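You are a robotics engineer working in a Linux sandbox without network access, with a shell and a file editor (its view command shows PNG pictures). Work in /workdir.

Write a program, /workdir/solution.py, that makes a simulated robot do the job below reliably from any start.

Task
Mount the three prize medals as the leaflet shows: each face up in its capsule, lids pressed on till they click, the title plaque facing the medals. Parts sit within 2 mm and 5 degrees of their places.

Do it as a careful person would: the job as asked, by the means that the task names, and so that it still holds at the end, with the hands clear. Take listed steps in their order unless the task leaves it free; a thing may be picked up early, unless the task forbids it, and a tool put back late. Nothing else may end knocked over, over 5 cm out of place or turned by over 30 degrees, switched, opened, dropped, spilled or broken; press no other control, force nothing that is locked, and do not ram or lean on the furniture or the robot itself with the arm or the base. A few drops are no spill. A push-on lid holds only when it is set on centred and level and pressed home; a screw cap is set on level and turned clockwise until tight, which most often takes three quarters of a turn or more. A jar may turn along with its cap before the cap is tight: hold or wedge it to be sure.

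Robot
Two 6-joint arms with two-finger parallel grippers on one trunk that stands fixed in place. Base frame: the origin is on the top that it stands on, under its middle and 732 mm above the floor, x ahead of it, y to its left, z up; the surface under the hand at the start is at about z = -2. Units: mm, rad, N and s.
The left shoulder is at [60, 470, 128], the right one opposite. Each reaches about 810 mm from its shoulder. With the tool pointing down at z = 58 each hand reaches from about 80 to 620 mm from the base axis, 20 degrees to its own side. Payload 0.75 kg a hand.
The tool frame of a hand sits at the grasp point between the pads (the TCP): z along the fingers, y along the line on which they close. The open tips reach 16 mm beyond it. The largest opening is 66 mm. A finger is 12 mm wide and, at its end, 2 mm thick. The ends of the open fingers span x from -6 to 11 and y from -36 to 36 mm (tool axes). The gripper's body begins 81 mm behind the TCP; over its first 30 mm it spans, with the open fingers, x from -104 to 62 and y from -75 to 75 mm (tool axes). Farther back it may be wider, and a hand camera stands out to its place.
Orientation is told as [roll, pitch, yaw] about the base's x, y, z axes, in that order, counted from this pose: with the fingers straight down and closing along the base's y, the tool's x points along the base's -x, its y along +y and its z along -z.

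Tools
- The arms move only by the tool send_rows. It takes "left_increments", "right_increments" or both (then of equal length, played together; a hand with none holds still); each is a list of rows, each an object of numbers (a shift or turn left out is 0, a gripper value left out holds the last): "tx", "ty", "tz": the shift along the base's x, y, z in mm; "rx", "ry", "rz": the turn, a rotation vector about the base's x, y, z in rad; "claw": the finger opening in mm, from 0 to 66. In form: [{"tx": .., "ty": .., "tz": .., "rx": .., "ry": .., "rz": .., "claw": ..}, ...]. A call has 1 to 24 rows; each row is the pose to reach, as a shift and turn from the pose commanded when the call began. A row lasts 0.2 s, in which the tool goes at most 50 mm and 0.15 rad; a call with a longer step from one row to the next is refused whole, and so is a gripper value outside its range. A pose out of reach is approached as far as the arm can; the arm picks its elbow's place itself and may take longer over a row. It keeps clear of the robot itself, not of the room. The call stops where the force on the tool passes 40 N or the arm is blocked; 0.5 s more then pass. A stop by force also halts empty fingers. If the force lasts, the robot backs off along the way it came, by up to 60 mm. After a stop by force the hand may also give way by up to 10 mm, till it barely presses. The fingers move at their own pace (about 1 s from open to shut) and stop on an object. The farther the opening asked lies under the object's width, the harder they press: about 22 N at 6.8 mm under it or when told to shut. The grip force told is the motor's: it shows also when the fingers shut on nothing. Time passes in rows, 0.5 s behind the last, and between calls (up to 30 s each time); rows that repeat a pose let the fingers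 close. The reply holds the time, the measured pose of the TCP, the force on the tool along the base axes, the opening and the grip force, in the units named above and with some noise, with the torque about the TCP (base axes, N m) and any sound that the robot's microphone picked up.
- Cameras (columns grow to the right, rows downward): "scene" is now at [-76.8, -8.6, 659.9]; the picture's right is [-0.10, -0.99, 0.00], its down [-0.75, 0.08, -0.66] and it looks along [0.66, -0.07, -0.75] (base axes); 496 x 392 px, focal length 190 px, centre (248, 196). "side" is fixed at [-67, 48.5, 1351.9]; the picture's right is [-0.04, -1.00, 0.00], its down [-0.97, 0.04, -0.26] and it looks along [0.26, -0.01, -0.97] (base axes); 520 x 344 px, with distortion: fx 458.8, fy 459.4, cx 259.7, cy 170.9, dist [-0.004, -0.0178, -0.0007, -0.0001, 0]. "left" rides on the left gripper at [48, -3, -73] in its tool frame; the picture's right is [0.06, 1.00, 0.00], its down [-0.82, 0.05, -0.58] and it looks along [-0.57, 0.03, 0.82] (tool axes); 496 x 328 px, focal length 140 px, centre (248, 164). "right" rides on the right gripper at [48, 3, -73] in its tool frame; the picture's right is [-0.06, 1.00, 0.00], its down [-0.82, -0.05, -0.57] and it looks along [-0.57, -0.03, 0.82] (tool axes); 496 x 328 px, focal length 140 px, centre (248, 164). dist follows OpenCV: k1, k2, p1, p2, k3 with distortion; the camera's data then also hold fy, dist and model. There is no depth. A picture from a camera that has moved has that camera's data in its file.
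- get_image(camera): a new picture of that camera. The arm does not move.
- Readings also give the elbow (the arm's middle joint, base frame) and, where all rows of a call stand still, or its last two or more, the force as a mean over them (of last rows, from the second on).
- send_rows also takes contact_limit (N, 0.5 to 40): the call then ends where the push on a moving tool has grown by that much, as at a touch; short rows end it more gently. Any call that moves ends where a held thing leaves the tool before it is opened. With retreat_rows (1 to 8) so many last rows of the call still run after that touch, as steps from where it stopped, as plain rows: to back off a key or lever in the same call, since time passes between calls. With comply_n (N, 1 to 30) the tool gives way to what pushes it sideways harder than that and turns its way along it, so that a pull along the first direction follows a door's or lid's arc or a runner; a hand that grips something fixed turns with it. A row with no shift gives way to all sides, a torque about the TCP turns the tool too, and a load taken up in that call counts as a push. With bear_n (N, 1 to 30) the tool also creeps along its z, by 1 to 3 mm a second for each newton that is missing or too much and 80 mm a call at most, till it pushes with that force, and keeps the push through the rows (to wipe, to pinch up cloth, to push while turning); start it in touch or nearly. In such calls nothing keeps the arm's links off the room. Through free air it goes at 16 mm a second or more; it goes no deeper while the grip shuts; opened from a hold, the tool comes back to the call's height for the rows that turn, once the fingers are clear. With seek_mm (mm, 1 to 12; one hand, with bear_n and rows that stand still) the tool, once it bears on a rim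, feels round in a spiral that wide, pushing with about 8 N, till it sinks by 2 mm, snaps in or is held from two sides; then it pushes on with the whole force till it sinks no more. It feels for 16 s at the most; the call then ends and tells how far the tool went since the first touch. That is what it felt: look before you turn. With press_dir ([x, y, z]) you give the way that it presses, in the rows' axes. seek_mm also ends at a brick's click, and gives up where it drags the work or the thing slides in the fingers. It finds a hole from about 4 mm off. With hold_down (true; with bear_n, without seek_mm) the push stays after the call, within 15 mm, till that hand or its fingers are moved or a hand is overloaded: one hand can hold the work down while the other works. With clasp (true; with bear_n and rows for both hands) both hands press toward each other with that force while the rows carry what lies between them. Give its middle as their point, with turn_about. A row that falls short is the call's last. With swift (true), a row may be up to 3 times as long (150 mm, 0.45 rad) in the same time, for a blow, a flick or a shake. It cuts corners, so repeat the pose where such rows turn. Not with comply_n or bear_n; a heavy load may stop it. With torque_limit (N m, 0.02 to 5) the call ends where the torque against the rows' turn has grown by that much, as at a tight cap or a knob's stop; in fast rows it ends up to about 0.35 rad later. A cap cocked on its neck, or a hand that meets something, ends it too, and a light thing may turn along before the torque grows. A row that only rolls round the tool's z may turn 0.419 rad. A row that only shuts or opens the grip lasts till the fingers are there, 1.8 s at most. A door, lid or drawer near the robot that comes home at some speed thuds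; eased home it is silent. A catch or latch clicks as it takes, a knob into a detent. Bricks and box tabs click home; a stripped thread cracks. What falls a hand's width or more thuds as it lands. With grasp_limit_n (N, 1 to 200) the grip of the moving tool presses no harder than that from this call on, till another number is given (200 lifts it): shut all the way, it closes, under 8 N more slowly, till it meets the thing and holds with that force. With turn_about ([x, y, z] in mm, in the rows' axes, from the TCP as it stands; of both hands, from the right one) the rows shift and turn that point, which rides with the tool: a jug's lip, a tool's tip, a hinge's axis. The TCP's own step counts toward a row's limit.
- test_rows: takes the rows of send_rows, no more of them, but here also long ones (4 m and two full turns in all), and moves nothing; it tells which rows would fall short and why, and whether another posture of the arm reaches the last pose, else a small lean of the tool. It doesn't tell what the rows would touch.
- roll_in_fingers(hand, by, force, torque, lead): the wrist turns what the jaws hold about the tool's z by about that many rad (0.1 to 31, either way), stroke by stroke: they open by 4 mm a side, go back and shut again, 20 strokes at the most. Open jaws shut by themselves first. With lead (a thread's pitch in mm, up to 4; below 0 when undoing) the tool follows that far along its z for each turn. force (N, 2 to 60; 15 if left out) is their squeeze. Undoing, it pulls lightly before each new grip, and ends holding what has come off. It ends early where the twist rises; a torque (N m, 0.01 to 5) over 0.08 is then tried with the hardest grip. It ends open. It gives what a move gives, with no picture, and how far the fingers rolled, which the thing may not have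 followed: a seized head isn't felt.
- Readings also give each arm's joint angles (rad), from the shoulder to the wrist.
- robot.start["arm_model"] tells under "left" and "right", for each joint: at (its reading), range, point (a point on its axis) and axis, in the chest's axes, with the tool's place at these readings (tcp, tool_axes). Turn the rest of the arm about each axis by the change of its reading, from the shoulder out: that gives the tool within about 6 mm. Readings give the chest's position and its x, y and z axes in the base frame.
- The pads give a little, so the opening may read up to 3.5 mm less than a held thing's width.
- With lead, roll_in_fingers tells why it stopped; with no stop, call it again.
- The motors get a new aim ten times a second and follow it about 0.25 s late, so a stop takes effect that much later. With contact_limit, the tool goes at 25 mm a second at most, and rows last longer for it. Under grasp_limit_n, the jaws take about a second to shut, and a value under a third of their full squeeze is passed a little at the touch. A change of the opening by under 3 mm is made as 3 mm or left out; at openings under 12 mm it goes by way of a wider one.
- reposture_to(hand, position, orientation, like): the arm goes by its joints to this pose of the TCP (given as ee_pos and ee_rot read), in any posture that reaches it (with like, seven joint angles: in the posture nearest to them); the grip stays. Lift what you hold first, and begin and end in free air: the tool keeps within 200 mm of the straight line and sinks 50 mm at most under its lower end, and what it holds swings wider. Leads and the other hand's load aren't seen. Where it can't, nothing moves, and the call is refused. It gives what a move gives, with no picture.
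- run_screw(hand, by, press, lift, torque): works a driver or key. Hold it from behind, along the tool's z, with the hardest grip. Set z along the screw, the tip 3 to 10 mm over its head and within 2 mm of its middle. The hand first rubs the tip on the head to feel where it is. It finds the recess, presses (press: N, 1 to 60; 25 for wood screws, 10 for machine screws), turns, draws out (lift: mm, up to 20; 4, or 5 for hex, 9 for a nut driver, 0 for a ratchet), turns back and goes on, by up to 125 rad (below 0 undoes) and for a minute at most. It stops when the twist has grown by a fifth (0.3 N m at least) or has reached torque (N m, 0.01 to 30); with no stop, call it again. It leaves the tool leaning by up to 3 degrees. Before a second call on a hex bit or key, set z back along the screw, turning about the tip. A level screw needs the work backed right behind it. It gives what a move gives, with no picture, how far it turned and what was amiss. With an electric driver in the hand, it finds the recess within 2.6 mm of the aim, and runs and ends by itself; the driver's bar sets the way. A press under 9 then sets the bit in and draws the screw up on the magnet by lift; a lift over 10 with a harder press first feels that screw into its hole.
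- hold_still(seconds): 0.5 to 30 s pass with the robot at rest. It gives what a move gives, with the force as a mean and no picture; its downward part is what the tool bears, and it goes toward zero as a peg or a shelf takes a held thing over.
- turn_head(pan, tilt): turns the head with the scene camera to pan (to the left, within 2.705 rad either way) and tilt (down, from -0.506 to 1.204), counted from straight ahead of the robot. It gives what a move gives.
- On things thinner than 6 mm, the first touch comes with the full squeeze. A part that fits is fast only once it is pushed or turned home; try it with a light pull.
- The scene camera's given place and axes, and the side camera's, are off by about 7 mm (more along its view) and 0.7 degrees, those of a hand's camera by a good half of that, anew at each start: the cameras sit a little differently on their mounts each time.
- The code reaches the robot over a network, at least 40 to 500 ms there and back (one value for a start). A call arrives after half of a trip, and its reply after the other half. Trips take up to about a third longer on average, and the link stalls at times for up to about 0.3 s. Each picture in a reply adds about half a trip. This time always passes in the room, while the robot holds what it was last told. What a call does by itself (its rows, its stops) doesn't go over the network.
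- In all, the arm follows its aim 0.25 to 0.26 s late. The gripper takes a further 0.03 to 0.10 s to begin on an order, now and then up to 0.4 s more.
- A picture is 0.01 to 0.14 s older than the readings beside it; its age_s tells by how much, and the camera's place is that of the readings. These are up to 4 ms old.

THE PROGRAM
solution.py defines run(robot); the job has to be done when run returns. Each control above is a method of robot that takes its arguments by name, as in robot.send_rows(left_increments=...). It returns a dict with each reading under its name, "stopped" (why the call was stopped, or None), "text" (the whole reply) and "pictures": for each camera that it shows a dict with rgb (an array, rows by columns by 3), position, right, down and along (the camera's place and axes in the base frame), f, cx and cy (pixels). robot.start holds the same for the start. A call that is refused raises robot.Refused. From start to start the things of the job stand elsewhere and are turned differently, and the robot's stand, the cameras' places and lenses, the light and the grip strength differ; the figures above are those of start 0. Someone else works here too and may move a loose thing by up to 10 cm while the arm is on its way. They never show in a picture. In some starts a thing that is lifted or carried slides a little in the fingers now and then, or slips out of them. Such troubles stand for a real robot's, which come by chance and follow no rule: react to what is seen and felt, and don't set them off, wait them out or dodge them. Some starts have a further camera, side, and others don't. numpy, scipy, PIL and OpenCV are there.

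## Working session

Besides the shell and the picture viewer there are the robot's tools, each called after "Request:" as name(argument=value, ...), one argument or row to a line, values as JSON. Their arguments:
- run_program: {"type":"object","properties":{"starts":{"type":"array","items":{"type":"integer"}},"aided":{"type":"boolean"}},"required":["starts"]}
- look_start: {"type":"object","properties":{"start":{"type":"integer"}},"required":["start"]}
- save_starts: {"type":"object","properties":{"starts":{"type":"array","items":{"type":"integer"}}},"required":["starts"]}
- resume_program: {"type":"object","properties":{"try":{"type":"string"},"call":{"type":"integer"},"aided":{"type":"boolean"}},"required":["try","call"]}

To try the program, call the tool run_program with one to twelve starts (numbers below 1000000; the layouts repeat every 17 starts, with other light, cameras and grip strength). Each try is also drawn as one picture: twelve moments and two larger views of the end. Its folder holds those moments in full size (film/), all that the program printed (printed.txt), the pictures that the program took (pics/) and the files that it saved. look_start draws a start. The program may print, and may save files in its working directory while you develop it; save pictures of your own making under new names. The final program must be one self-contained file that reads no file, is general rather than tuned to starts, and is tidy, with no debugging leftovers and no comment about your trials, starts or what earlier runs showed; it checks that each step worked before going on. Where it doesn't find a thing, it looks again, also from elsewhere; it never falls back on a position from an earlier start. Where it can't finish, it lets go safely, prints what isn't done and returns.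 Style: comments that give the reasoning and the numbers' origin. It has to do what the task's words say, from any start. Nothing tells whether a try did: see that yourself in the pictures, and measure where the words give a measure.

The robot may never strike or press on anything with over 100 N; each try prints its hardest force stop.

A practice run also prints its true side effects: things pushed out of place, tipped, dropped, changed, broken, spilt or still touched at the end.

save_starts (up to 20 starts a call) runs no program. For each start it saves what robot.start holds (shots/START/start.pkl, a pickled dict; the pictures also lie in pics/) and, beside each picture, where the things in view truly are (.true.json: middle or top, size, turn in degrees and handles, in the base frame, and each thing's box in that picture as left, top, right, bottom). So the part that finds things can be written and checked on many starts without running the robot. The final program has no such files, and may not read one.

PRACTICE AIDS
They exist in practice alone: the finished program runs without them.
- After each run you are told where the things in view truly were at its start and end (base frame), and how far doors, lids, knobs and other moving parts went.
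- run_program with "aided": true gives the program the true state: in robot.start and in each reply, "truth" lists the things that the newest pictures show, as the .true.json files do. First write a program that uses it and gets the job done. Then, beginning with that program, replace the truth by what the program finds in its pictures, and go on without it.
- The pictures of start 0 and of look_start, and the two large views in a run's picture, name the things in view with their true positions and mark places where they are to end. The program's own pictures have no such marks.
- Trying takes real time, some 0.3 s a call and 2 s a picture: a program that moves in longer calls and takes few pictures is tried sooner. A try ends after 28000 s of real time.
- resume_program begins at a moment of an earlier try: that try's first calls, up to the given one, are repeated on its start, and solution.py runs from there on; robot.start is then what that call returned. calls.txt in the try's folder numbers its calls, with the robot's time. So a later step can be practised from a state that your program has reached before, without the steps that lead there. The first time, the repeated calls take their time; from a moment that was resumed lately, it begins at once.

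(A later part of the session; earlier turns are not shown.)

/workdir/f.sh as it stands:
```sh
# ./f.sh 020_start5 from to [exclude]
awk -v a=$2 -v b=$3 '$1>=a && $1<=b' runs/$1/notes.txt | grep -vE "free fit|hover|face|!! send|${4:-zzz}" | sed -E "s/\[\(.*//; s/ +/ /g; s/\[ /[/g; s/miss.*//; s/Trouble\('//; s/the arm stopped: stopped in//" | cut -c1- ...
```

Request:
run_program(
  starts=[161,165,170,171,172,173,174,175,176,177,178,179],
  aided=true,
)

```text
start 161: the program ran to its end; ended at 1335 s after 833 calls; force stops 0; side effects: none; picture: runs/031_start161/film.png
truly, at the start (base frame, mm): small capsule cup middle [299.0, 266.0, 21.0], turned -138.0 degrees; bronze prize medal middle [396.0, -46.0, 24.0], turned -97.0 degrees; large capsule cup middle [384.0, 256.0, 21.0], turned 108.0 degrees; gold prize medal middle [385.0, -136.0, 24.0], turned -97.0 degrees; medium capsule cup middle [221.0, 254.0, 14.0], turned -160.0 degrees; silver prize medal middle [407.0, 48.0, 24.0], turned -97.0 degrees; title plaque middle [444.0, 164.0, 28.0], turned -97.0 degrees; small capsule lid middle [369.0, -269.0, 17.0], turned 97.0 degrees; large capsule lid middle [206.0, -357.0, 11.0], turned 15.0 degrees; medium capsule lid middle [254.0, -215.0, 17.0], turned -55.0 degrees; medal stand middle [287.0, -34.0, 25.0], turned -97.0 degrees; medal board middle [331.0, -39.0, 10.0], turned -97.0 degrees; medal leaflet middle [591.0, -79.0, 131.0], turned -92.0 degrees; library seal press lever middle [363.0, 536.0, 131.0], turned to -0.0 degrees (shut 0.0, open 26.0); library seal press seal die middle [390.0, 533.0, 57.0], slid to -0.0 (shut 0.0, open 16.0); library seal press middle [390.0, 533.0, 48.0], turned -97.0 degrees
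truly, at the end (base frame, mm): small capsule cup middle [285.0, 42.0, 37.0], turned -163.0 degrees; bronze prize medal middle [285.0, 42.0, 42.0], turned -99.0 degrees; large capsule cup middle [276.0, -32.0, 37.0], turned 80.0 degrees; gold prize medal middle [276.0, -33.0, 42.0], turned -96.0 degrees; medium capsule cup middle [267.0, -109.0, 37.0], turned 130.0 degrees; silver prize medal middle [266.0, -110.0, 42.0], turned -96.0 degrees; title plaque middle [325.0, -37.0, 44.0], turned -97.0 degrees; small capsule lid middle [285.0, 42.0, 44.0], turned 125.0 degrees; large capsule lid middle [276.0, -32.0, 44.0], turned 91.0 degrees; medium capsule lid middle [267.0, -109.0, 44.0], turned -44.0 degrees; library seal press lever middle [363.0, 536.0, 131.0], turned to -0.0 degrees (shut 0.0, open 26.0); library seal press seal die middle [390.0, 533.0, 57.0], slid to -0.0 (shut 0.0, open 16.0); numbering press knob middle [249.0, -608.0, 73.0], turned to -0.0 degrees (shut 0.0, open 18.0); library seal press middle [390.0, 533.0, 48.0], turned -97.0 degrees; postage printer print key middle [538.0, -431.0, 129.0], slid to -0.0 (shut 0.0, open 3.0); numbering press middle [252.0, -609.0, 41.0], turned -97.0 degrees
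truly, parts that move: library seal press lever turns from 0 (shut) to 26 (open) degrees: -0 at the start, -0 to -0 on the way, -0 at the end; library seal press seal die slides from 0 (shut) to 16 (open) mm: -0 at the start, -0 to -0 on the way, -0 at the end; numbering press knob turns from 0 (shut) to 18 (open) degrees: -0 at the start, -0 to -0 on the way, -0 at the end; postage printer print key slides from 0 (shut) to 3 (open) mm: -0 at the start, -0 to -0 on the way, -0 at the end; sleeve heat sealer bar turns from 0 (shut) to 24 (open) degrees: -0 at the start, -0 to -0 on the way, -0 at the end; hole punch lever turns from 0 (shut) to 20 (open) degrees: -0 at the start, -0 to -0 on the way, -0 at the end; desk right top drawer slides from 0 (shut) to 360 (open) mm: 0 at the start, 0 to 0 on the way, 0 at the end
All three medals and the plaque are mounted.

start 165: the program ran to its end; ended at 886 s after 607 calls; force stops 0; side effects: none; picture: runs/031_start165/film.png
truly, at the start (base frame, mm): small capsule cup middle [180.0, 273.0, 8.0], turned 28.0 degrees; bronze prize medal middle [352.0, -71.0, 25.0], turned -95.0 degrees; large capsule cup middle [315.0, 251.0, 19.0], turned -45.0 degrees; gold prize medal middle [345.0, -160.0, 25.0], turned -95.0 degrees; medium capsule cup middle [327.0, 161.0, 22.0], turned -59.0 degrees; silver prize medal middle [360.0, 24.0, 25.0], turned -95.0 degrees; title plaque middle [393.0, 142.0, 29.0], turned -95.0 degrees; small capsule lid middle [324.0, -307.0, 18.0], turned 79.0 degrees; large capsule lid middle [144.0, -329.0, 18.0], turned -40.0 degrees; medium capsule lid middle [239.0, -227.0, 18.0], turned 80.0 degrees; medal stand middle [243.0, -61.0, 26.0], turned -95.0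 degrees; medal board middle [287.0, -65.0, 11.0], turned -95.0 degrees; medal leaflet middle [563.0, -157.0, 132.0], turned -95.0 degrees; library seal press lever middle [299.0, 511.0, 132.0], turned to -0.0 degrees (shut 0.0, open 26.0); sleeve heat sealer bar middle [590.0, 256.0, 96.0], turned to -0.0 degrees (shut 0.0, open 24.0); library seal press seal die middle [326.0, 509.0, 58.0], slid to -0.0 (shut 0.0, open 16.0)
truly, at the end (base frame, mm): small capsule cup middle [238.0, 15.0, 38.0], turned 14.0 degrees; bronze prize medal middle [238.0, 15.0, 43.0], turned -94.0 degrees; large capsule cup middle [231.0, -60.0, 38.0], turned -166.0 degrees; gold prize medal middle [231.0, -61.0, 43.0], turned -96.0 degrees; medium capsule cup middle [227.0, -137.0, 38.0], turned 20.0 degrees; silver prize medal middle [227.0, -137.0, 43.0], turned -94.0 degrees; title plaque middle [281.0, -63.0, 45.0], turned -94.0 degrees; small capsule lid middle [238.0, 15.0, 44.0], turned 117.0 degrees; large capsule lid middle [231.0, -60.0, 44.0], turned -34.0 degrees; medium capsule lid middle [227.0, -137.0, 44.0], turned -124.0 degrees; library seal press lever middle [299.0, 511.0, 132.0], turned to -0.0 degrees (shut 0.0, open 26.0); library seal press seal die middle [326.0, 509.0, 58.0], slid to -0.0 (shut 0.0, open 16.0); library seal press middle [326.0, 509.0, 49.0], turned -95.0 degrees; postage printer print key middle [507.0, -450.0, 129.0], slid to -0.0 (shut 0.0, open 3.0); numbering press knob middle [224.0, -637.0, 74.0], turned to -0.0 degrees (shut 0.0, open 18.0); postage printer middle [520.0, -451.0, 62.0], turned -95.0 degrees
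truly, parts that move: library seal press lever turns from 0 (shut) to 26 (open) degrees: -0 at the start, -0 to -0 on the way, -0 at the end; sleeve heat sealer bar turns from 0 (shut) to 24 (open) degrees: -0 at the start, -0 to -0 on the way, -0 at the end; library seal press seal die slides from 0 (shut) to 16 (open) mm: -0 at the start, -0 to -0 on the way, -0 at the end; hole punch lever turns from 0 (shut) to 20 (open) degrees: -0 at the start, -0 to -0 on the way, -0 at the end; postage printer print key slides from 0 (shut) to 3 (open) mm: -0 at the start, -0 to -0 on the way, -0 at the end; numbering press knob turns from 0 (shut) to 18 (open) degrees: -0 at the start, -0 to -0 on the way, -0 at the end; desk right top drawer slides from 0 (shut) to 360 (open) mm: 0 at the start, 0 to 0 on the way, 0 at the end
All three medals and the plaque are mounted.

start 170: the program ran to its end; ended at 723 s after 429 calls; force stops 0; side effects: none; picture: runs/031_start170/film.png
truly, at the start (base frame, mm): small capsule cup middle [248.0, 296.0, 20.0], turned -15.0 degrees; bronze prize medal middle [383.0, 2.0, 23.0], turned -96.0 degrees; large capsule cup middle [267.0, 190.0, 20.0], turned -96.0 degrees; gold prize medal middle [374.0, -87.0, 23.0], turned -96.0 degrees; medium capsule cup middle [316.0, 295.0, 20.0], turned -161.0 degrees; silver prize medal middle [393.0, 97.0, 23.0], turned -96.0 degrees; title plaque middle [428.0, 214.0, 28.0], turned -96.0 degrees; small capsule lid middle [381.0, -193.0, 16.0], turned 84.0 degrees; large capsule lid middle [161.0, -301.0, 10.0], turned -45.0 degrees; medium capsule lid middle [169.0, -154.0, 13.0], turned -169.0 degrees; postage printer print key middle [531.0, -380.0, 128.0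], slid to -0.0 (shut 0.0, open 3.0); numbering press knob middle [244.0, -562.0, 73.0], turned to -0.0 degrees (shut 0.0, open 18.0); postage printer middle [543.0, -381.0, 60.0], turned -96.0 degrees; postcard bundle middle [543.0, -608.0, 53.0], turned -115.0 degrees; postcard bundle middle [533.0, -597.0, 31.0], turned -89.0 degrees; numbering press middle [248.0, -562.0, 41.0], turned -96.0 degrees
truly, at the end (base frame, mm): small capsule cup middle [271.0, 91.0, 36.0], turned -24.0 degrees; bronze prize medal middle [271.0, 91.0, 42.0], turned -97.0 degrees; large capsule cup middle [263.0, 15.0, 36.0], turned -108.0 degrees; gold prize medal middle [263.0, 15.0, 42.0], turned -96.0 degrees; medium capsule cup middle [255.0, -62.0, 36.0], turned 129.0 degrees; silver prize medal middle [254.0, -61.0, 42.0], turned -96.0 degrees; title plaque middle [312.0, 11.0, 44.0], turned -96.0 degrees; small capsule lid middle [271.0, 91.0, 43.0], turned 116.0 degrees; large capsule lid middle [263.0, 15.0, 43.0], turned -37.0 degrees; medium capsule lid middle [255.0, -62.0, 43.0], turned 140.0 degrees; library seal press lever middle [342.0, 585.0, 130.0], turned to -0.0 degrees (shut 0.0, open 26.0); numbering press knob middle [244.0, -562.0, 73.0], turned to -0.0 degrees (shut 0.0, open 18.0); library seal press seal die middle [369.0, 582.0, 56.0], slid to -0.0 (shut 0.0, open 16.0); numbering press middle [248.0, -562.0, 41.0], turned -96.0 degrees; postage printer print key middle [531.0, -380.0, 128.0], slid to -0.0 (shut 0.0, open 3.0); library seal press middle [369.0, 582.0, 48.0], turned -96.0 degrees
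truly, parts that move: postage printer print key slides from 0 (shut) to 3 (open) mm: -0 at the start, -0 to -0 on the way, -0 at the end; numbering press knob turns from 0 (shut) to 18 (open) degrees: -0 at the start, -0 to -0 on the way, -0 at the end; library seal press lever turns from 0 (shut) to 26 (open) degrees: -0 at the start, -0 to -0 on the way, -0 at the end; library seal press seal die slides from 0 (shut) to 16 (open) mm: -0 at the start, -0 to -0 on the way, -0 at the end; sleeve heat sealer bar turns from 0 (shut) to 24 (open) degrees: -0 at the start, -0 to -0 on the way, -0 at the end; coin counting bank zero key slides from 0 (shut) to 3 (open) mm: -0 at the start, -0 to -0 on the way, -0 at the end; desk right top drawer slides from 0 (shut) to 360 (open) mm: 0 at the start, 0 to 0 on the way, 0 at the end
All three medals and the plaque are mounted.

start 171: the program ran to its end; ended at 834 s after 625 calls; force stops 0; side effects: none; picture: runs/031_start171/film.png
truly, at the start (base frame, mm): small capsule cup middle [173.0, 211.0, 6.0], turned -27.0 degrees; bronze prize medal middle [371.0, -68.0, 16.0], turned -92.0 degrees; large capsule cup middle [331.0, 191.0, 13.0], turned -10.0 degrees; gold prize medal middle [368.0, -158.0, 16.0], turned -92.0 degrees; medium capsule cup middle [253.0, 256.0, 9.0], turned -89.0 degrees; silver prize medal middle [374.0, 27.0, 16.0], turned -92.0 degrees; title plaque middle [401.0, 146.0, 21.0], turned -92.0 degrees; small capsule lid middle [332.0, -234.0, 9.0], turned 131.0 degrees; large capsule lid middle [204.0, -383.0, 6.0], turned 56.0 degrees; medium capsule lid middle [170.0, -241.0, 7.0], turned 43.0 degrees; postage printer print key middle [546.0, -439.0, 121.0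], slid to -0.0 (shut 0.0, open 3.0); postage printer middle [558.0, -439.0, 53.0], turned -92.0 degrees; numbering press knob middle [273.0, -640.0, 66.0], turned to -0.0 degrees (shut 0.0, open 18.0); numbering press middle [277.0, -640.0, 34.0], turned -92.0 degrees; postcard bundle middle [564.0, -654.0, 24.0], turned -85.0 degrees; postcard bundle middle [574.0, -665.0, 46.0], turned -111.0 degrees
truly, at the end (base frame, mm): small capsule cup middle [252.0, 12.0, 29.0], turned 18.0 degrees; bronze prize medal middle [252.0, 11.0, 35.0], turned -90.0 degrees; large capsule cup middle [250.0, -65.0, 29.0], turned -35.0 degrees; gold prize medal middle [250.0, -65.0, 35.0], turned -92.0 degrees; medium capsule cup middle [248.0, -142.0, 29.0], turned -97.0 degrees; silver prize medal middle [249.0, -142.0, 35.0], turned -92.0 degrees; title plaque middle [299.0, -65.0, 37.0], turned -92.0 degrees; small capsule lid middle [252.0, 12.0, 36.0], turned 158.0 degrees; large capsule lid middle [250.0, -65.0, 36.0], turned 60.0 degrees; medium capsule lid middle [248.0, -142.0, 36.0], turned -41.0 degrees; library seal press lever middle [288.0, 510.0, 124.0], turned to -0.0 degrees (shut 0.0, open 26.0); library seal press seal die middle [315.0, 509.0, 50.0], slid to -0.0 (shut 0.0, open 16.0); library seal press middle [315.0, 509.0, 41.0], turned -92.0 degrees; numbering press knob middle [273.0, -640.0, 66.0], turned to -0.0 degrees (shut 0.0, open 18.0); postage printer print key middle [546.0, -439.0, 121.0], slid to -0.0 (shut 0.0, open 3.0); hole punch lever middle [299.0, 700.0, 66.0], turned to -0.0 degrees (shut 0.0, open 20.0)
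truly, parts that move: postage printer print key slides from 0 (shut) to 3 (open) mm: -0 at the start, -0 to -0 on the way, -0 at the end; numbering press knob turns from 0 (shut) to 18 (open) degrees: -0 at the start, -0 to -0 on the way, -0 at the end; library seal press lever turns from 0 (shut) to 26 (open) degrees: -0 at the start, -0 to -0 on the way, -0 at the end; library seal press seal die slides from 0 (shut) to 16 (open) mm: -0 at the start, -0 to -0 on the way, -0 at the end; hole punch lever turns from 0 (shut) to 20 (open) degrees: -0 at the start, -0 to -0 on the way, -0 at the end; sleeve heat sealer bar turns from 0 (shut) to 24 (open) degrees: -0 at the start, -0 to -0 on the way, -0 at the end; coin counting bank zero key slides from 0 (shut) to 3 (open) mm: -0 at the start, -0 to -0 on the way, -0 at the end; desk right top drawer slides from 0 (shut) to 360 (open) mm: 0 at the start, 0 to 0 on the way, 0 at the end
All three medals and the plaque are mounted.

start 172: the program ran to its end; ended at 739 s after 443 calls; force stops 0; side effects: none; picture: runs/031_start172/film.png
truly, at the start (base frame, mm): small capsule cup middle [229.0, 273.0, 13.0], turned 105.0 degrees; bronze prize medal middle [366.0, 5.0, 16.0], turned -94.0 degrees; large capsule cup middle [316.0, 286.0, 13.0], turned -2.0 degrees; gold prize medal middle [360.0, -85.0, 16.0], turned -94.0 degrees; medium capsule cup middle [458.0, 245.0, 7.0], turned 172.0 degrees; silver prize medal middle [372.0, 100.0, 16.0], turned -94.0 degrees; title plaque middle [402.0, 218.0, 20.0], turned -94.0 degrees; small capsule lid middle [359.0, -220.0, 9.0], turned 61.0 degrees; large capsule lid middle [226.0, -302.0, 7.0], turned 83.0 degrees; medium capsule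 lid middle [158.0, -167.0, 6.0], turned 179.0 degrees; medal stand middle [256.0, 12.0, 17.0], turned -94.0 degrees; medal board middle [301.0, 9.0, 2.0], turned -94.0 degrees; medal leaflet middle [556.0, -55.0, 123.0], turned -97.0 degrees; library seal press lever middle [301.0, 585.0, 123.0], turned to -0.0 degrees (shut 0.0, open 26.0); sleeve heat sealer bar middle [597.0, 336.0, 87.0], turned to -0.0 degrees (shut 0.0, open 24.0); sleeve heat sealer middle [586.0, 337.0, 28.0], turned -94.0 degrees
truly, at the end (base frame, mm): small capsule cup middle [251.0, 89.0, 29.0], turned 78.0 degrees; bronze prize medal middle [251.0, 89.0, 34.0], turned -94.0 degrees; large capsule cup middle [246.0, 12.0, 29.0], turned -26.0 degrees; gold prize medal middle [245.0, 11.0, 34.0], turned -93.0 degrees; medium capsule cup middle [240.0, -66.0, 29.0], turned 88.0 degrees; silver prize medal middle [240.0, -66.0, 34.0], turned -96.0 degrees; title plaque middle [295.0, 10.0, 36.0], turned -94.0 degrees; small capsule lid middle [251.0, 89.0, 35.0], turned 80.0 degrees; large capsule lid middle [246.0, 12.0, 35.0], turned 172.0 degrees; medium capsule lid middle [240.0, -66.0, 35.0], turned 128.0 degrees; library seal press lever middle [301.0, 585.0, 123.0], turned to -0.0 degrees (shut 0.0, open 26.0); numbering press knob middle [250.0, -564.0, 65.0], turned to -0.0 degrees (shut 0.0, open 18.0); library seal press seal die middle [328.0, 584.0, 49.0], slid to -0.0 (shut 0.0, open 16.0); postage printer print key middle [529.0, -371.0, 120.0], slid to -0.0 (shut 0.0, open 3.0); numbering press middle [254.0, -564.0, 33.0], turned -94.0 degrees; library seal press middle [328.0, 584.0, 40.0], turned -94.0 degrees
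truly, parts that move: library seal press lever turns from 0 (shut) to 26 (open) degrees: -0 at the start, -0 to -0 on the way, -0 at the end; sleeve heat sealer bar turns from 0 (shut) to 24 (open) degrees: -0 at the start, -0 to -0 on the way, -0 at the end; library seal press seal die slides from 0 (shut) to 16 (open) mm: -0 at the start, -0 to -0 on the way, -0 at the end; numbering press knob turns from 0 (shut) to 18 (open) degrees: -0 at the start, -0 to -0 on the way, -0 at the end; postage printer print key slides from 0 (shut) to 3 (open) mm: -0 at the start, -0 to -0 on the way, -0 at the end
All three medals and the plaque are mounted.

start 173: the program ran to its end; ended at 694 s after 438 calls; force stops 0; side effects: none; picture: runs/031_start173/film.png
truly, at the start (base frame, mm): small capsule cup middle [418.0, 278.0, 9.0], turned 48.0 degrees; bronze prize medal middle [366.0, 32.0, 18.0], turned -85.0 degrees; large capsule cup middle [298.0, 247.0, 15.0], turned 95.0 degrees; gold prize medal middle [373.0, -58.0, 18.0], turned -85.0 degrees; medium capsule cup middle [326.0, 335.0, 15.0], turned -46.0 degrees; silver prize medal middle [358.0, 127.0, 18.0], turned -85.0 degrees; title plaque middle [371.0, 248.0, 23.0], turned -85.0 degrees; small capsule lid middle [411.0, -169.0, 11.0], turned -179.0 degrees; large capsule lid middle [214.0, -286.0, 8.0], turned 76.0 degrees; medium capsule lid middle [311.0, -292.0, 8.0], turned 14.0 degrees; numbering press knob middle [332.0, -548.0, 68.0], turned to -0.0 degrees (shut 0.0, open 18.0); numbering press middle [336.0, -547.0, 36.0], turned -85.0 degrees; library seal press lever middle [219.0, 597.0, 125.0], turned to -0.0 degrees (shut 0.0, open 26.0); postage printer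 print key middle [580.0, -317.0, 123.0], slid to -0.0 (shut 0.0, open 3.0); sleeve heat sealer bar middle [547.0, 393.0, 89.0], turned to -0.0 degrees (shut 0.0, open 24.0); library seal press seal die middle [246.0, 599.0, 51.0], slid to -0.0 (shut 0.0, open 16.0)
truly, at the end (base frame, mm): small capsule cup middle [240.0, 99.0, 31.0], turned -49.0 degrees; bronze prize medal middle [240.0, 99.0, 37.0], turned -86.0 degrees; large capsule cup middle [245.0, 23.0, 31.0], turned 56.0 degrees; gold prize medal middle [245.0, 23.0, 37.0], turned -83.0 degrees; medium capsule cup middle [251.0, -55.0, 31.0], turned -85.0 degrees; silver prize medal middle [251.0, -55.0, 37.0], turned -84.0 degrees; title plaque middle [294.0, 27.0, 39.0], turned -85.0 degrees; small capsule lid middle [240.0, 99.0, 38.0], turned -162.0 degrees; large capsule lid middle [245.0, 23.0, 38.0], turned 94.0 degrees; medium capsule lid middle [251.0, -55.0, 38.0], turned 120.0 degrees; library seal press lever middle [219.0, 597.0, 125.0], turned to -0.0 degrees (shut 0.0, open 26.0); numbering press knob middle [332.0, -548.0, 68.0], turned to -0.0 degrees (shut 0.0, open 18.0); library seal press seal die middle [246.0, 599.0, 51.0], slid to -0.0 (shut 0.0, open 16.0); numbering press middle [336.0, -547.0, 36.0], turned -85.0 degrees; library seal press middle [246.0, 599.0, 43.0], turned -85.0 degrees; sleeve heat sealer bar middle [547.0, 393.0, 89.0], turned to -0.0 degrees (shut 0.0, open 24.0)
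truly, parts that move: numbering press knob turns from 0 (shut) to 18 (open) degrees: -0 at the start, -0 to -0 on the way, -0 at the end; library seal press lever turns from 0 (shut) to 26 (open) degrees: -0 at the start, -0 to -0 on the way, -0 at the end; postage printer print key slides from 0 (shut) to 3 (open) mm: -0 at the start, -0 to -0 on the way, -0 at the end; sleeve heat sealer bar turns from 0 (shut) to 24 (open) degrees: -0 at the start, -0 to -0 on the way, -0 at the end; library seal press seal die slides from 0 (shut) to 16 (open) mm: -0 at the start, -0 to -0 on the way, -0 at the end; desk right top drawer slides from 0 (shut) to 360 (open) mm: 66.8 at the start, 66.8 to 66.8 on the way, 66.8 at the end
All three medals and the plaque are mounted.

start 174: the program ran to its end; ended at 892 s after 482 calls; force stops 0; side effects: none; picture: runs/031_start174/film.png
truly, at the start (base frame, mm): small capsule cup middle [447.0, 216.0, 21.0], turned -8.0 degrees; bronze prize medal middle [383.0, -4.0, 24.0], turned -91.0 degrees; large capsule cup middle [300.0, 188.0, 21.0], turned 31.0 degrees; gold prize medal middle [381.0, -94.0, 24.0], turned -91.0 degrees; medium capsule cup middle [328.0, 267.0, 21.0], turned -106.0 degrees; silver prize medal middle [386.0, 91.0, 24.0], turned -91.0 degrees; title plaque middle [412.0, 210.0, 28.0], turned -91.0 degrees; small capsule lid middle [405.0, -198.0, 17.0], turned 82.0 degrees; large capsule lid middle [265.0, -308.0, 17.0], turned -89.0 degrees; medium capsule lid middle [173.0, -177.0, 11.0], turned -148.0 degrees; medal stand middle [273.0, -2.0, 25.0], turned -91.0 degrees; medal board middle [318.0, -3.0, 10.0], turned -91.0 degrees; sleeve heat sealer bar middle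 [601.0, 335.0, 95.0], turned to -0.0 degrees (shut 0.0, open 24.0); medal leaflet middle [586.0, -49.0, 131.0], turned -95.0 degrees; library seal press lever middle [297.0, 573.0, 131.0], turned to -0.0 degrees (shut 0.0, open 26.0); sleeve heat sealer middle [590.0, 335.0, 36.0], turned -91.0 degrees
truly, at the end (base frame, mm): small capsule cup middle [264.0, 76.0, 37.0], turned -68.0 degrees; bronze prize medal middle [264.0, 75.0, 42.0], turned -91.0 degrees; large capsule cup middle [263.0, -2.0, 37.0], turned 9.0 degrees; gold prize medal middle [263.0, -2.0, 42.0], turned -90.0 degrees; medium capsule cup middle [261.0, -78.0, 37.0], turned -108.0 degrees; silver prize medal middle [261.0, -78.0, 42.0], turned -92.0 degrees; title plaque middle [312.0, -2.0, 44.0], turned -91.0 degrees; small capsule lid middle [264.0, 76.0, 43.0], turned 96.0 degrees; large capsule lid middle [263.0, -2.0, 43.0], turned -63.0 degrees; medium capsule lid middle [261.0, -78.0, 43.0], turned -178.0 degrees; library seal press lever middle [297.0, 573.0, 131.0], turned to -0.0 degrees (shut 0.0, open 26.0); numbering press knob middle [288.0, -577.0, 73.0], turned to -0.0 degrees (shut 0.0, open 18.0); library seal press seal die middle [324.0, 572.0, 57.0], slid to -0.0 (shut 0.0, open 16.0); library seal press middle [324.0, 572.0, 48.0], turned -91.0 degrees; numbering press middle [292.0, -577.0, 41.0], turned -91.0 degrees; postage printer print key middle [560.0, -374.0, 128.0], slid to -0.0 (shut 0.0, open 3.0)
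truly, parts that move: sleeve heat sealer bar turns from 0 (shut) to 24 (open) degrees: -0 at the start, -0 to -0 on the way, -0 at the end; library seal press lever turns from 0 (shut) to 26 (open) degrees: -0 at the start, -0 to -0 on the way, -0 at the end; library seal press seal die slides from 0 (shut) to 16 (open) mm: -0 at the start, -0 to -0 on the way, -0 at the end; numbering press knob turns from 0 (shut) to 18 (open) degrees: -0 at the start, -0 to -0 on the way, -0 at the end; postage printer print key slides from 0 (shut) to 3 (open) mm: -0 at the start, -0 to -0 on the way, -0 at the end; coin counting bank zero key slides from 0 (shut) to 3 (open) mm: -0 at the start, -0 to -0 on the way, -0 at the end; desk right top drawer slides from 0 (shut) to 360 (open) mm: 0 at the start, 0 to 0 on the way, 0 at the end
All three medals and the plaque are mounted.

start 175: the program ran to its end; ended at 972 s after 570 calls; force stops 0; side effects: none; picture: runs/031_start175/film.png
truly, at the start (base frame, mm): small capsule cup middle [232.0, 197.0, 20.0], turned 96.0 degrees; bronze prize medal middle [400.0, -93.0, 23.0], turned -90.0 degrees; large capsule cup middle [254.0, 124.0, 20.0], turned -170.0 degrees; gold prize medal middle [400.0, -183.0, 23.0], turned -90.0 degrees; medium capsule cup middle [415.0, 206.0, 20.0], turned -2.0 degrees; silver prize medal middle [399.0, 2.0, 23.0], turned -90.0 degrees; title plaque middle [421.0, 123.0, 27.0], turned -90.0 degrees; small capsule lid middle [392.0, -343.0, 16.0], turned -51.0 degrees; large capsule lid middle [245.0, -370.0, 16.0], turned 61.0 degrees; medium capsule lid middle [266.0, -266.0, 16.0], turned -90.0 degrees; medal stand middle [290.0, -93.0, 24.0], turned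 -90.0 degrees; medal board middle [335.0, -93.0, 9.0], turned -90.0 degrees; medal leaflet middle [596.0, -158.0, 130.0], turned -88.0 degrees; library seal press lever middle [294.0, 482.0, 130.0], turned to -0.0 degrees (shut 0.0, open 26.0); sleeve heat sealer bar middle [606.0, 254.0, 93.0], turned to -0.0 degrees (shut 0.0, open 24.0); library seal press seal die middle [321.0, 482.0, 56.0], slid to -0.0 (shut 0.0, open 16.0)
truly, at the end (base frame, mm): small capsule cup middle [278.0, -17.0, 36.0], turned 89.0 degrees; bronze prize medal middle [277.0, -18.0, 41.0], turned -89.0 degrees; large capsule cup middle [279.0, -94.0, 36.0], turned -176.0 degrees; gold prize medal middle [279.0, -94.0, 41.0], turned -91.0 degrees; medium capsule cup middle [281.0, -171.0, 36.0], turned -82.0 degrees; silver prize medal middle [280.0, -171.0, 41.0], turned -87.0 degrees; title plaque middle [328.0, -92.0, 43.0], turned -90.0 degrees; small capsule lid middle [278.0, -17.0, 42.0], turned -8.0 degrees; large capsule lid middle [279.0, -94.0, 42.0], turned 93.0 degrees; medium capsule lid middle [281.0, -171.0, 42.0], turned -99.0 degrees; library seal press lever middle [294.0, 482.0, 130.0], turned to -0.0 degrees (shut 0.0, open 26.0); library seal press seal die middle [321.0, 482.0, 56.0], slid to -0.0 (shut 0.0, open 16.0); library seal press middle [321.0, 482.0, 47.0], turned -90.0 degrees; numbering press knob middle [324.0, -668.0, 72.0], turned to -0.0 degrees (shut 0.0, open 18.0); hole punch lever middle [297.0, 672.0, 72.0], turned to -0.0 degrees (shut 0.0, open 20.0); coin counting bank zero key middle [531.0, 539.0, 77.0], slid to -0.0 (shut 0.0, open 3.0)
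truly, parts that move: library seal press lever turns from 0 (shut) to 26 (open) degrees: -0 at the start, -0 to -0 on the way, -0 at the end; sleeve heat sealer bar turns from 0 (shut) to 24 (open) degrees: -0 at the start, -0 to -0 on the way, -0 at the end; library seal press seal die slides from 0 (shut) to 16 (open) mm: -0 at the start, -0 to -0 on the way, -0 at the end; hole punch lever turns from 0 (shut) to 20 (open) degrees: -0 at the start, -0 to -0 on the way, -0 at the end; numbering press knob turns from 0 (shut) to 18 (open) degrees: -0 at the start, -0 to -0 on the way, -0 at the end; coin counting bank zero key slides from 0 (shut) to 3 (open) mm: -0 at the start, -0 to -0 on the way, -0 at the end; postage printer print key slides from 0 (shut) to 3 (open) mm: -0 at the start, -0 to -0 on the way, -0 at the end; desk right top drawer slides from 0 (shut) to 360 (open) mm: 0 at the start, 0 to 0 on the way, 0 at the end
All three medals and the plaque are mounted.

start 176: the program ran to its end; ended at 679 s after 432 calls; force stops 0; side effects: none; picture: runs/031_start176/film.png
truly, at the start (base frame, mm): small capsule cup middle [287.0, 221.0, 17.0], turned 75.0 degrees; bronze prize medal middle [398.0, -2.0, 20.0], turned -95.0 degrees; large capsule cup middle [362.0, 283.0, 17.0], turned 108.0 degrees; gold prize medal middle [389.0, -92.0, 20.0], turned -95.0 degrees; medium capsule cup middle [456.0, 297.0, 17.0], turned 98.0 degrees; silver prize medal middle [407.0, 92.0, 20.0], turned -95.0 degrees; title plaque middle [441.0, 209.0, 25.0], turned -95.0 degrees; small capsule lid middle [414.0, -204.0, 13.0], turned 114.0 degrees; large capsule lid middle [262.0, -341.0, -1.0], turned 96.0 degrees; medium capsule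 lid middle [216.0, -156.0, 13.0], turned 141.0 degrees; medal stand middle [288.0, 8.0, 22.0], turned -95.0 degrees; library seal press lever middle [352.0, 580.0, 128.0], turned to -0.0 degrees (shut 0.0, open 26.0); medal board middle [333.0, 4.0, 7.0], turned -95.0 degrees; sleeve heat sealer bar middle [639.0, 321.0, 91.0], turned to -0.0 degrees (shut 0.0, open 24.0); library seal press seal die middle [379.0, 577.0, 54.0], slid to -0.0 (shut 0.0, open 16.0); library seal press middle [379.0, 577.0, 45.0], turned -95.0 degrees
truly, at the end (base frame, mm): small capsule cup middle [285.0, 85.0, 33.0], turned 55.0 degrees; bronze prize medal middle [285.0, 86.0, 39.0], turned -98.0 degrees; large capsule cup middle [278.0, 9.0, 33.0], turned 86.0 degrees; gold prize medal middle [277.0, 8.0, 39.0], turned -94.0 degrees; medium capsule cup middle [270.0, -68.0, 33.0], turned 68.0 degrees; silver prize medal middle [270.0, -68.0, 39.0], turned -94.0 degrees; title plaque middle [327.0, 5.0, 41.0], turned -95.0 degrees; small capsule lid middle [285.0, 85.0, 40.0], turned 137.0 degrees; large capsule lid middle [278.0, 9.0, 40.0], turned 113.0 degrees; medium capsule lid middle [270.0, -68.0, 40.0], turned 141.0 degrees; library seal press lever middle [352.0, 580.0, 128.0], turned to -0.0 degrees (shut 0.0, open 26.0); numbering press knob middle [263.0, -567.0, 70.0], turned to -0.0 degrees (shut 0.0, open 18.0); library seal press seal die middle [379.0, 577.0, 54.0], slid to -0.0 (shut 0.0, open 16.0); numbering press middle [267.0, -567.0, 38.0], turned -95.0 degrees; postage printer print key middle [548.0, -383.0, 125.0], slid to -0.0 (shut 0.0, open 3.0); library seal press middle [379.0, 577.0, 45.0], turned -95.0 degrees
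truly, parts that move: library seal press lever turns from 0 (shut) to 26 (open) degrees: -0 at the start, -0 to -0 on the way, -0 at the end; sleeve heat sealer bar turns from 0 (shut) to 24 (open) degrees: -0 at the start, -0 to -0 on the way, -0 at the end; library seal press seal die slides from 0 (shut) to 16 (open) mm: -0 at the start, -0 to -0 on the way, -0 at the end; numbering press knob turns from 0 (shut) to 18 (open) degrees: -0 at the start, -0 to -0 on the way, -0 at the end; postage printer print key slides from 0 (shut) to 3 (open) mm: -0 at the start, -0 to -0 on the way, -0 at the end; hole punch lever turns from 0 (shut) to 20 (open) degrees: -0 at the start, -0 to -0 on the way, -0 at the end; desk right top drawer slides from 0 (shut) to 360 (open) mm: 54.6 at the start, 54.6 to 54.6 on the way, 54.6 at the end
All three medals and the plaque are mounted.

start 177: the program ran to its end; ended at 740 s after 437 calls; force stops 0; side effects: none; picture: runs/031_start177/film.png
truly, at the start (base frame, mm): small capsule cup middle [250.0, 349.0, 20.0], turned -164.0 degrees; bronze prize medal middle [378.0, 68.0, 23.0], turned -86.0 degrees; large capsule cup middle [182.0, 324.0, 20.0], turned -20.0 degrees; gold prize medal middle [384.0, -22.0, 23.0], turned -86.0 degrees; medium capsule cup middle [174.0, -17.0, 13.0], turned -6.0 degrees; silver prize medal middle [371.0, 163.0, 23.0], turned -86.0 degrees; title plaque middle [385.0, 284.0, 28.0], turned -86.0 degrees; small capsule lid middle [406.0, -151.0, 16.0], turned 166.0 degrees; large capsule lid middle [172.0, -173.0, 2.0], turned 85.0 degrees; medium capsule lid middle [367.0, -236.0, 16.0], turned -64.0 degrees; numbering press knob middle [340.0, -512.0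, 73.0], turned to -0.0 degrees (shut 0.0, open 18.0); numbering press middle [343.0, -511.0, 41.0], turned -86.0 degrees; postage printer print key middle [590.0, -283.0, 128.0], slid to -0.0 (shut 0.0, open 3.0); postcard bundle middle [642.0, -505.0, 53.0], turned -105.0 degrees; postcard bundle middle [630.0, -495.0, 31.0], turned -79.0 degrees; postcard bundle middle [636.0, -500.0, 9.0], turned -96.0 degrees
truly, at the end (base frame, mm): small capsule cup middle [252.0, 135.0, 36.0], turned -166.0 degrees; bronze prize medal middle [251.0, 136.0, 42.0], turned -84.0 degrees; large capsule cup middle [258.0, 59.0, 36.0], turned -32.0 degrees; gold prize medal middle [258.0, 58.0, 42.0], turned -86.0 degrees; medium capsule cup middle [263.0, -18.0, 36.0], turned -42.0 degrees; silver prize medal middle [262.0, -19.0, 42.0], turned -87.0 degrees; title plaque middle [306.0, 63.0, 44.0], turned -86.0 degrees; small capsule lid middle [252.0, 135.0, 43.0], turned -150.0 degrees; large capsule lid middle [258.0, 59.0, 43.0], turned 114.0 degrees; medium capsule lid middle [263.0, -18.0, 43.0], turned -36.0 degrees; numbering press knob middle [340.0, -512.0, 73.0], turned to -0.0 degrees (shut 0.0, open 18.0); library seal press lever middle [235.0, 634.0, 130.0], turned to -0.0 degrees (shut 0.0, open 26.0); numbering press middle [343.0, -511.0, 41.0], turned -86.0 degrees; library seal press seal die middle [262.0, 636.0, 56.0], slid to -0.0 (shut 0.0, open 16.0); library seal press middle [262.0, 636.0, 48.0], turned -86.0 degrees; sleeve heat sealer bar middle [562.0, 427.0, 94.0], turned to -0.0 degrees (shut 0.0, open 24.0)
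truly, parts that move: numbering press knob turns from 0 (shut) to 18 (open) degrees: -0 at the start, -0 to -0 on the way, -0 at the end; postage printer print key slides from 0 (shut) to 3 (open) mm: -0 at the start, -0 to -0 on the way, -0 at the end; library seal press lever turns from 0 (shut) to 26 (open) degrees: -0 at the start, -0 to -0 on the way, -0 at the end; library seal press seal die slides from 0 (shut) to 16 (open) mm: -0 at the start, -0 to -0 on the way, -0 at the end; sleeve heat sealer bar turns from 0 (shut) to 24 (open) degrees: -0 at the start, -0 to -0 on the way, -0 at the end; desk right top drawer slides from 0 (shut) to 360 (open) mm: 0 at the start, 0 to 0 on the way, 0 at the end
All three medals and the plaque are mounted.

start 178: the program ran to its end; ended at 637 s after 394 calls; force stops 0; side effects: none; picture: runs/031_start178/film.png
truly, at the start (base frame, mm): small capsule cup middle [299.0, 266.0, 21.0], turned -138.0 degrees; bronze prize medal middle [396.0, -46.0, 24.0], turned -97.0 degrees; large capsule cup middle [384.0, 256.0, 21.0], turned 108.0 degrees; gold prize medal middle [385.0, -136.0, 24.0], turned -97.0 degrees; medium capsule cup middle [221.0, 254.0, 14.0], turned -160.0 degrees; silver prize medal middle [407.0, 48.0, 24.0], turned -97.0 degrees; title plaque middle [444.0, 164.0, 28.0], turned -97.0 degrees; small capsule lid middle [369.0, -269.0, 17.0], turned 97.0 degrees; large capsule lid middle [206.0, -357.0, 11.0], turned 15.0 degrees; medium capsule lid middle [254.0, -215.0, 17.0], turned -55.0 degrees; medal stand middle [287.0, -34.0, 25.0], turned -97.0 degrees; medal board middle [331.0, -39.0, 10.0], turned -97.0 degrees; medal leaflet middle [591.0, -79.0,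 131.0], turned -92.0 degrees; library seal press lever middle [363.0, 536.0, 131.0], turned to -0.0 degrees (shut 0.0, open 26.0); library seal press seal die middle [390.0, 533.0, 57.0], slid to -0.0 (shut 0.0, open 16.0); sleeve heat sealer bar middle [644.0, 272.0, 95.0], turned to -0.0 degrees (shut 0.0, open 24.0)
truly, at the end (base frame, mm): small capsule cup middle [285.0, 43.0, 37.0], turned -164.0 degrees; bronze prize medal middle [285.0, 43.0, 42.0], turned -97.0 degrees; large capsule cup middle [276.0, -32.0, 37.0], turned 77.0 degrees; gold prize medal middle [277.0, -32.0, 42.0], turned -97.0 degrees; medium capsule cup middle [85.0, -44.0, 7.0], turned 151.0 degrees; silver prize medal middle [407.0, 48.0, 24.0], turned -97.0 degrees; title plaque middle [325.0, -37.0, 44.0], turned -97.0 degrees; small capsule lid middle [285.0, 43.0, 44.0], turned 129.0 degrees; large capsule lid middle [276.0, -32.0, 44.0], turned 71.0 degrees; medium capsule lid middle [254.0, -215.0, 17.0], turned -55.0 degrees; library seal press lever middle [363.0, 536.0, 131.0], turned to -0.0 degrees (shut 0.0, open 26.0); library seal press seal die middle [390.0, 533.0, 57.0], slid to -0.0 (shut 0.0, open 16.0); numbering press knob middle [249.0, -608.0, 73.0], turned to -0.0 degrees (shut 0.0, open 18.0); library seal press middle [390.0, 533.0, 48.0], turned -97.0 degrees; postage printer print key middle [538.0, -431.0, 129.0], slid to -0.0 (shut 0.0, open 3.0); numbering press middle [252.0, -609.0, 41.0], turned -97.0 degrees
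truly, parts that move: library seal press lever turns from 0 (shut) to 26 (open) degrees: -0 at the start, -0 to -0 on the way, -0 at the end; library seal press seal die slides from 0 (shut) to 16 (open) mm: -0 at the start, -0 to -0 on the way, -0 at the end; sleeve heat sealer bar turns from 0 (shut) to 24 (open) degrees: -0 at the start, -0 to -0 on the way, -0 at the end; numbering press knob turns from 0 (shut) to 18 (open) degrees: -0 at the start, -0 to -0 on the way, -0 at the end; postage printer print key slides from 0 (shut) to 3 (open) mm: -0 at the start, -0 to -0 on the way, -0 at the end; hole punch lever turns from 0 (shut) to 20 (open) degrees: -0 at the start, -0 to -0 on the way, -0 at the end; desk right top drawer slides from 0 (shut) to 360 (open) mm: 0 at the start, 0 to 0 on the way, 0 at the end
medium cup: it is not to be found
Not done: medium cup, medium medal, medium lid, medium capsule

start 179: the program ran to its end; ended at 617 s after 435 calls; force stops 0; side effects: none; picture: runs/031_start179/film.png
truly, at the start (base frame, mm): small capsule cup middle [183.0, 197.0, 14.0], turned 136.0 degrees; bronze prize medal middle [348.0, -84.0, 17.0], turned -89.0 degrees; large capsule cup middle [232.0, 111.0, 14.0], turned 7.0 degrees; gold prize medal middle [350.0, -174.0, 17.0], turned -89.0 degrees; medium capsule cup middle [283.0, 196.0, 14.0], turned 112.0 degrees; silver prize medal middle [347.0, 11.0, 17.0], turned -89.0 degrees; title plaque middle [368.0, 132.0, 21.0], turned -89.0 degrees; small capsule lid middle [356.0, -247.0, 10.0], turned 125.0 degrees; large capsule lid middle [210.0, -414.0, 4.0], turned 170.0 degrees; medium capsule lid middle [296.0, -374.0, 10.0], turned -173.0 degrees;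 postage printer print key middle [540.0, -446.0, 121.0], slid to -0.0 (shut 0.0, open 3.0); postage printer middle [553.0, -445.0, 54.0], turned -89.0 degrees; numbering press knob middle [278.0, -660.0, 66.0], turned to -0.0 degrees (shut 0.0, open 18.0); sleeve heat sealer bar middle [552.0, 265.0, 88.0], turned to -0.0 degrees (shut 0.0, open 24.0); numbering press middle [281.0, -660.0, 34.0], turned -89.0 degrees; postage printer plug middle [710.0, -523.0, 121.0], turned -89.0 degrees
truly, at the end (base frame, mm): small capsule cup middle [227.0, -10.0, 30.0], turned 142.0 degrees; bronze prize medal middle [227.0, -11.0, 35.0], turned -89.0 degrees; large capsule cup middle [227.0, -86.0, 30.0], turned 0.0 degrees; gold prize medal middle [228.0, -85.0, 35.0], turned -89.0 degrees; medium capsule cup middle [230.0, -164.0, 30.0], turned 55.0 degrees; silver prize medal middle [230.0, -164.0, 35.0], turned -89.0 degrees; title plaque middle [277.0, -85.0, 37.0], turned -89.0 degrees; small capsule lid middle [227.0, -10.0, 36.0], turned 166.0 degrees; large capsule lid middle [227.0, -86.0, 36.0], turned -118.0 degrees; medium capsule lid middle [230.0, -164.0, 36.0], turned -136.0 degrees; library seal press lever middle [241.0, 478.0, 124.0], turned to -0.0 degrees (shut 0.0, open 26.0); library seal press seal die middle [267.0, 484.0, 50.0], slid to -0.0 (shut 0.0, open 16.0); library seal press middle [267.0, 484.0, 41.0], turned -77.0 degrees; postage printer print key middle [540.0, -446.0, 121.0], slid to -0.0 (shut 0.0, open 3.0); numbering press knob middle [278.0, -660.0, 66.0], turned to -0.0 degrees (shut 0.0, open 18.0); numbering press middle [281.0, -660.0, 34.0], turned -89.0 degrees
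truly, parts that move: postage printer print key slides from 0 (shut) to 3 (open) mm: -0 at the start, -0 to -0 on the way, -0 at the end; numbering press knob turns from 0 (shut) to 18 (open) degrees: -0 at the start, -0 to -0 on the way, -0 at the end; sleeve heat sealer bar turns from 0 (shut) to 24 (open) degrees: -0 at the start, -0 to -0 on the way, -0 at the end; library seal press lever turns from 0 (shut) to 26 (open) degrees: -0 at the start, -0 to -0 on the way, -0 at the end; library seal press seal die slides from 0 (shut) to 16 (open) mm: -0 at the start, -0 to -0 on the way, -0 at the end; hole punch lever turns from 0 (shut) to 20 (open) degrees: -0 at the start, -0 to -0 on the way, -0 at the end; coin counting bank lid turns from 0 (shut) to 100 (open) degrees: -0 at the start, -0 to -0 on the way, -0 at the end; desk right top drawer slides from 0 (shut) to 360 (open) mm: 50.6 at the start, 50.6 to 50.6 on the way, 50.6 at the end
All three medals and the plaque are mounted.
```

```bash
cd /workdir && python3 res.py 031 | cut -c1-110; ./f.sh 031_start178 84 220 "pre|survey" | tail -32
```

```text
start161 833c l z16/27/27 t0/0/0 y+1 | s z16/27/27 t0/0/0 y-2 | m z16/27/27 t0/0/0 y+1 | P z15 t0 y+0
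       86 TROUBLE medium cup it is not where it was')
       282 TROUBLE large lid row 6 (right hand): the held thing left the tool; the commanded pose is now th
       379 TROUBLE large lid it is not in the fingers')
       486 TROUBLE large lid it lies otherwise than planned')
       494 TROUBLE large lid it does not show between the fingers')
       500 TROUBLE large lid it lies otherwise than planned')
       507 TROUBLE large lid it is not where it was')
start165 607c l z16/27/26 t0/0/0 y-1 | s z16/27/26 t0/0/0 y+1 | m z16/27/26 t0/0/0 y+1 | P z15 t0 y+1
       208 TROUBLE medium medal row 5 (right hand): the held thing left the tool; the commanded pose is now
start170 429c l z16/28/27 t0/0/0 y+0 | s z16/28/27 t0/0/0 y-1 | m z16/28/27 t0/0/0 y+0 | P z16 t0 y+0
       83 TROUBLE medium cup it is not where it was')
start171 625c l z16/28/27 t0/0/0 y+0 | s z16/28/27 t0/0/0 y+2 | m z16/28/27 t0/0/0 y+0 | P z16 t0 y+0
       291 TROUBLE medium medal it does not go into its seat')
       368 TROUBLE medium medal it does not go into its seat')
start172 443c l z16/27/26 t0/0/0 y+1 | s z16/27/26 t0/0/0 y+0 | m z16/27/26 t0/0/0 y-2 | P z15 t0 y+0
       69 TROUBLE small cup row 9 (left hand): the held thing left the tool; the commanded pose is now the 
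start173 438c l z16/28/27 t0/0/0 y+2 | s z16/28/27 t0/0/0 y-1 | m z16/28/27 t0/0/0 y+1 | P z16 t0 y+0
       39 TROUBLE large cup row 12 (left hand): the held thing left the tool; the commanded pose is now the
start174 482c l z16/27/26 t0/0/0 y+1 | s z16/27/26 t0/0/0 y+0 | m z16/27/26 t0/0/0 y-1 | P z15 t0 y+0
       37 TROUBLE large cup row 7 (left hand): the held thing left the tool; the commanded pose is now the 
       127 TROUBLE medium cup it is not where it was')
       170 TROUBLE large medal row 5 (right hand): the held thing left the tool; the commanded pose is now 
start175 570c l z16/27/26 t0/0/0 y-1 | s z16/27/26 t0/0/0 y+1 | m z16/27/26 t0/0/0 y+3 | P z15 t0 y+0
       203 TROUBLE medium medal row 5 (right hand): the held thing left the tool; the commanded pose is now
start176 432c l z16/28/27 t0/0/0 y+1 | s z16/28/27 t0/0/0 y-3 | m z16/28/27 t0/0/0 y+1 | P z16 t0 y+0
       222 TROUBLE large lid it is not where it was')
start177 437c l z16/28/27 t0/0/0 y+0 | s z16/28/27 t0/0/0 y+2 | m z16/28/27 t0/0/0 y-1 | P z16 t0 y+0
       54 TROUBLE small cup it is not where it was')
start178 394c l z16/27/27 t0/0/0 y+0 | s z16/27/27 t0/0/0 y+0 | m z-14/9/-0 t0/0/0 y+0 | P z15 t0 y+0
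       84 TROUBLE medium cup it is not where it was')
       126 TROUBLE medium cup it is not where it was')
       131 TROUBLE medium cup it is not where it was')
       142 TROUBLE medium cup it is not in the fingers')
       158 TROUBLE medium cup it is not in the fingers')
       166 TROUBLE medium cup it is not where it was')
       207 HOPELESS medium cup Hopeless('it is not to be found')
start179 435c l z16/27/26 t0/0/0 y+0 | s z16/27/26 t0/0/0 y+0 | m z16/27/26 t0/0/0 y+0 | P z15 t0 y+0
114 held [-0.4 0.1 25.8] d [0. -0. -0.] True at [-126.5 24.6 -7.6] t5.2 TRUE [-127. 22.2 -7.1] t5 
120 measure 1.00 96 at [-129. 26.3 -13.9] t0.0 TRUE [-128.6 25.8 -14.1] t0 
120 PLAN medium cup 0.03 right yaw 85.48 lean 0.00 direct True
123 measure 1.00 96 at [-128.3 25.2 -14.1] t0.0 TRUE [-128.6 25.8 -14.1] t0 
126 measure 0.04 4 at [-128.6 25. -14. ] t0.0 TRUE [-198.8 -35.1 -14.1] t0 
126 TROUBLE medium cup it is not where it was')
129 found medium cup 0.36 0.90 at [-26.9 -2.3 32.9] t0.0 TRUE [-198.8 -35.1 -14.1] t0
129 PLAN medium cup 0.04 right yaw 58.86 lean 0.00 direct True
131 measure 0.15 14 at [-25.7 -3.7 33.5] t4.2 TRUE [-198.2 -35. -14.1] t0 
131 TROUBLE medium cup it is not where it was')
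133 found medium cup 0.35 0.94 at [-15.8 -4. 32.9] t0.0 TRUE [-198.8 -35.1 -14.1] t0
133 PLAN medium cup 0.12 right yaw 28.70 lean 0.00 direct True
135 measure 0.93 89 at [-15.8 -2. 34.2] t4.1 TRUE [-198.3 -34.8 -14.1] t0 
138 measure 0.88 84 at [-17.3 -2.4 31.9] t2.5 TRUE [-198.5 -35. -14.1] t0 
142 grip 0.00 jump [0. 0.3 -0.3]
142 TROUBLE medium cup it is not in the fingers')
147 found medium cup 0.35 0.95 at [-16.5 -2. 32.9] t0.0 TRUE [-198.8 -35.1 -14.1] t0
147 PLAN medium cup 0.13 right yaw 114.69 lean 0.00 direct True
149 measure 0.89 85 at [-9.7 -4.9 35.2] t3.2 TRUE [-199.1 -34.7 -14.1] t0 
152 measure 0.93 89 at [-7.9 -6.1 32.6] t2.4 TRUE [-199. -34.8 -14.1] t0 
158 grip 0.00 jump [-0.6 -1.2 -0.6]
158 TROUBLE medium cup it is not in the fingers')
163 found medium cup 0.37 0.91 at [-8. -6.1 32.9] t0.0 TRUE [-198.8 -35.1 -14.1] t0
163 PLAN medium cup 0.27 right yaw -1.03 lean 0.00 direct True
166 measure 0.29 28 at [-10.1 -4.4 35.8] t11.0 TRUE [-197.6 -36.1 -13.9] t0 
166 TROUBLE medium cup it is not where it was')
207 HOPELESS medium cup Hopeless('it is not to be found')
208 PLAN large medal 0.04 right yaw 67.33 lean 0.00 direct True
210 measure 1.00 48 at [109.9 -90.3 8.9] t0.0 TRUE [110.1 -90.3 8.9] t0 y0 
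213 measure 1.00 48 at [110.3 -90.8 9.2] t0.0 TRUE [110.1 -90.3 8.9] t0 y0 
219 grip 44.50 jump [0.3 -0.6 -0.2]
```

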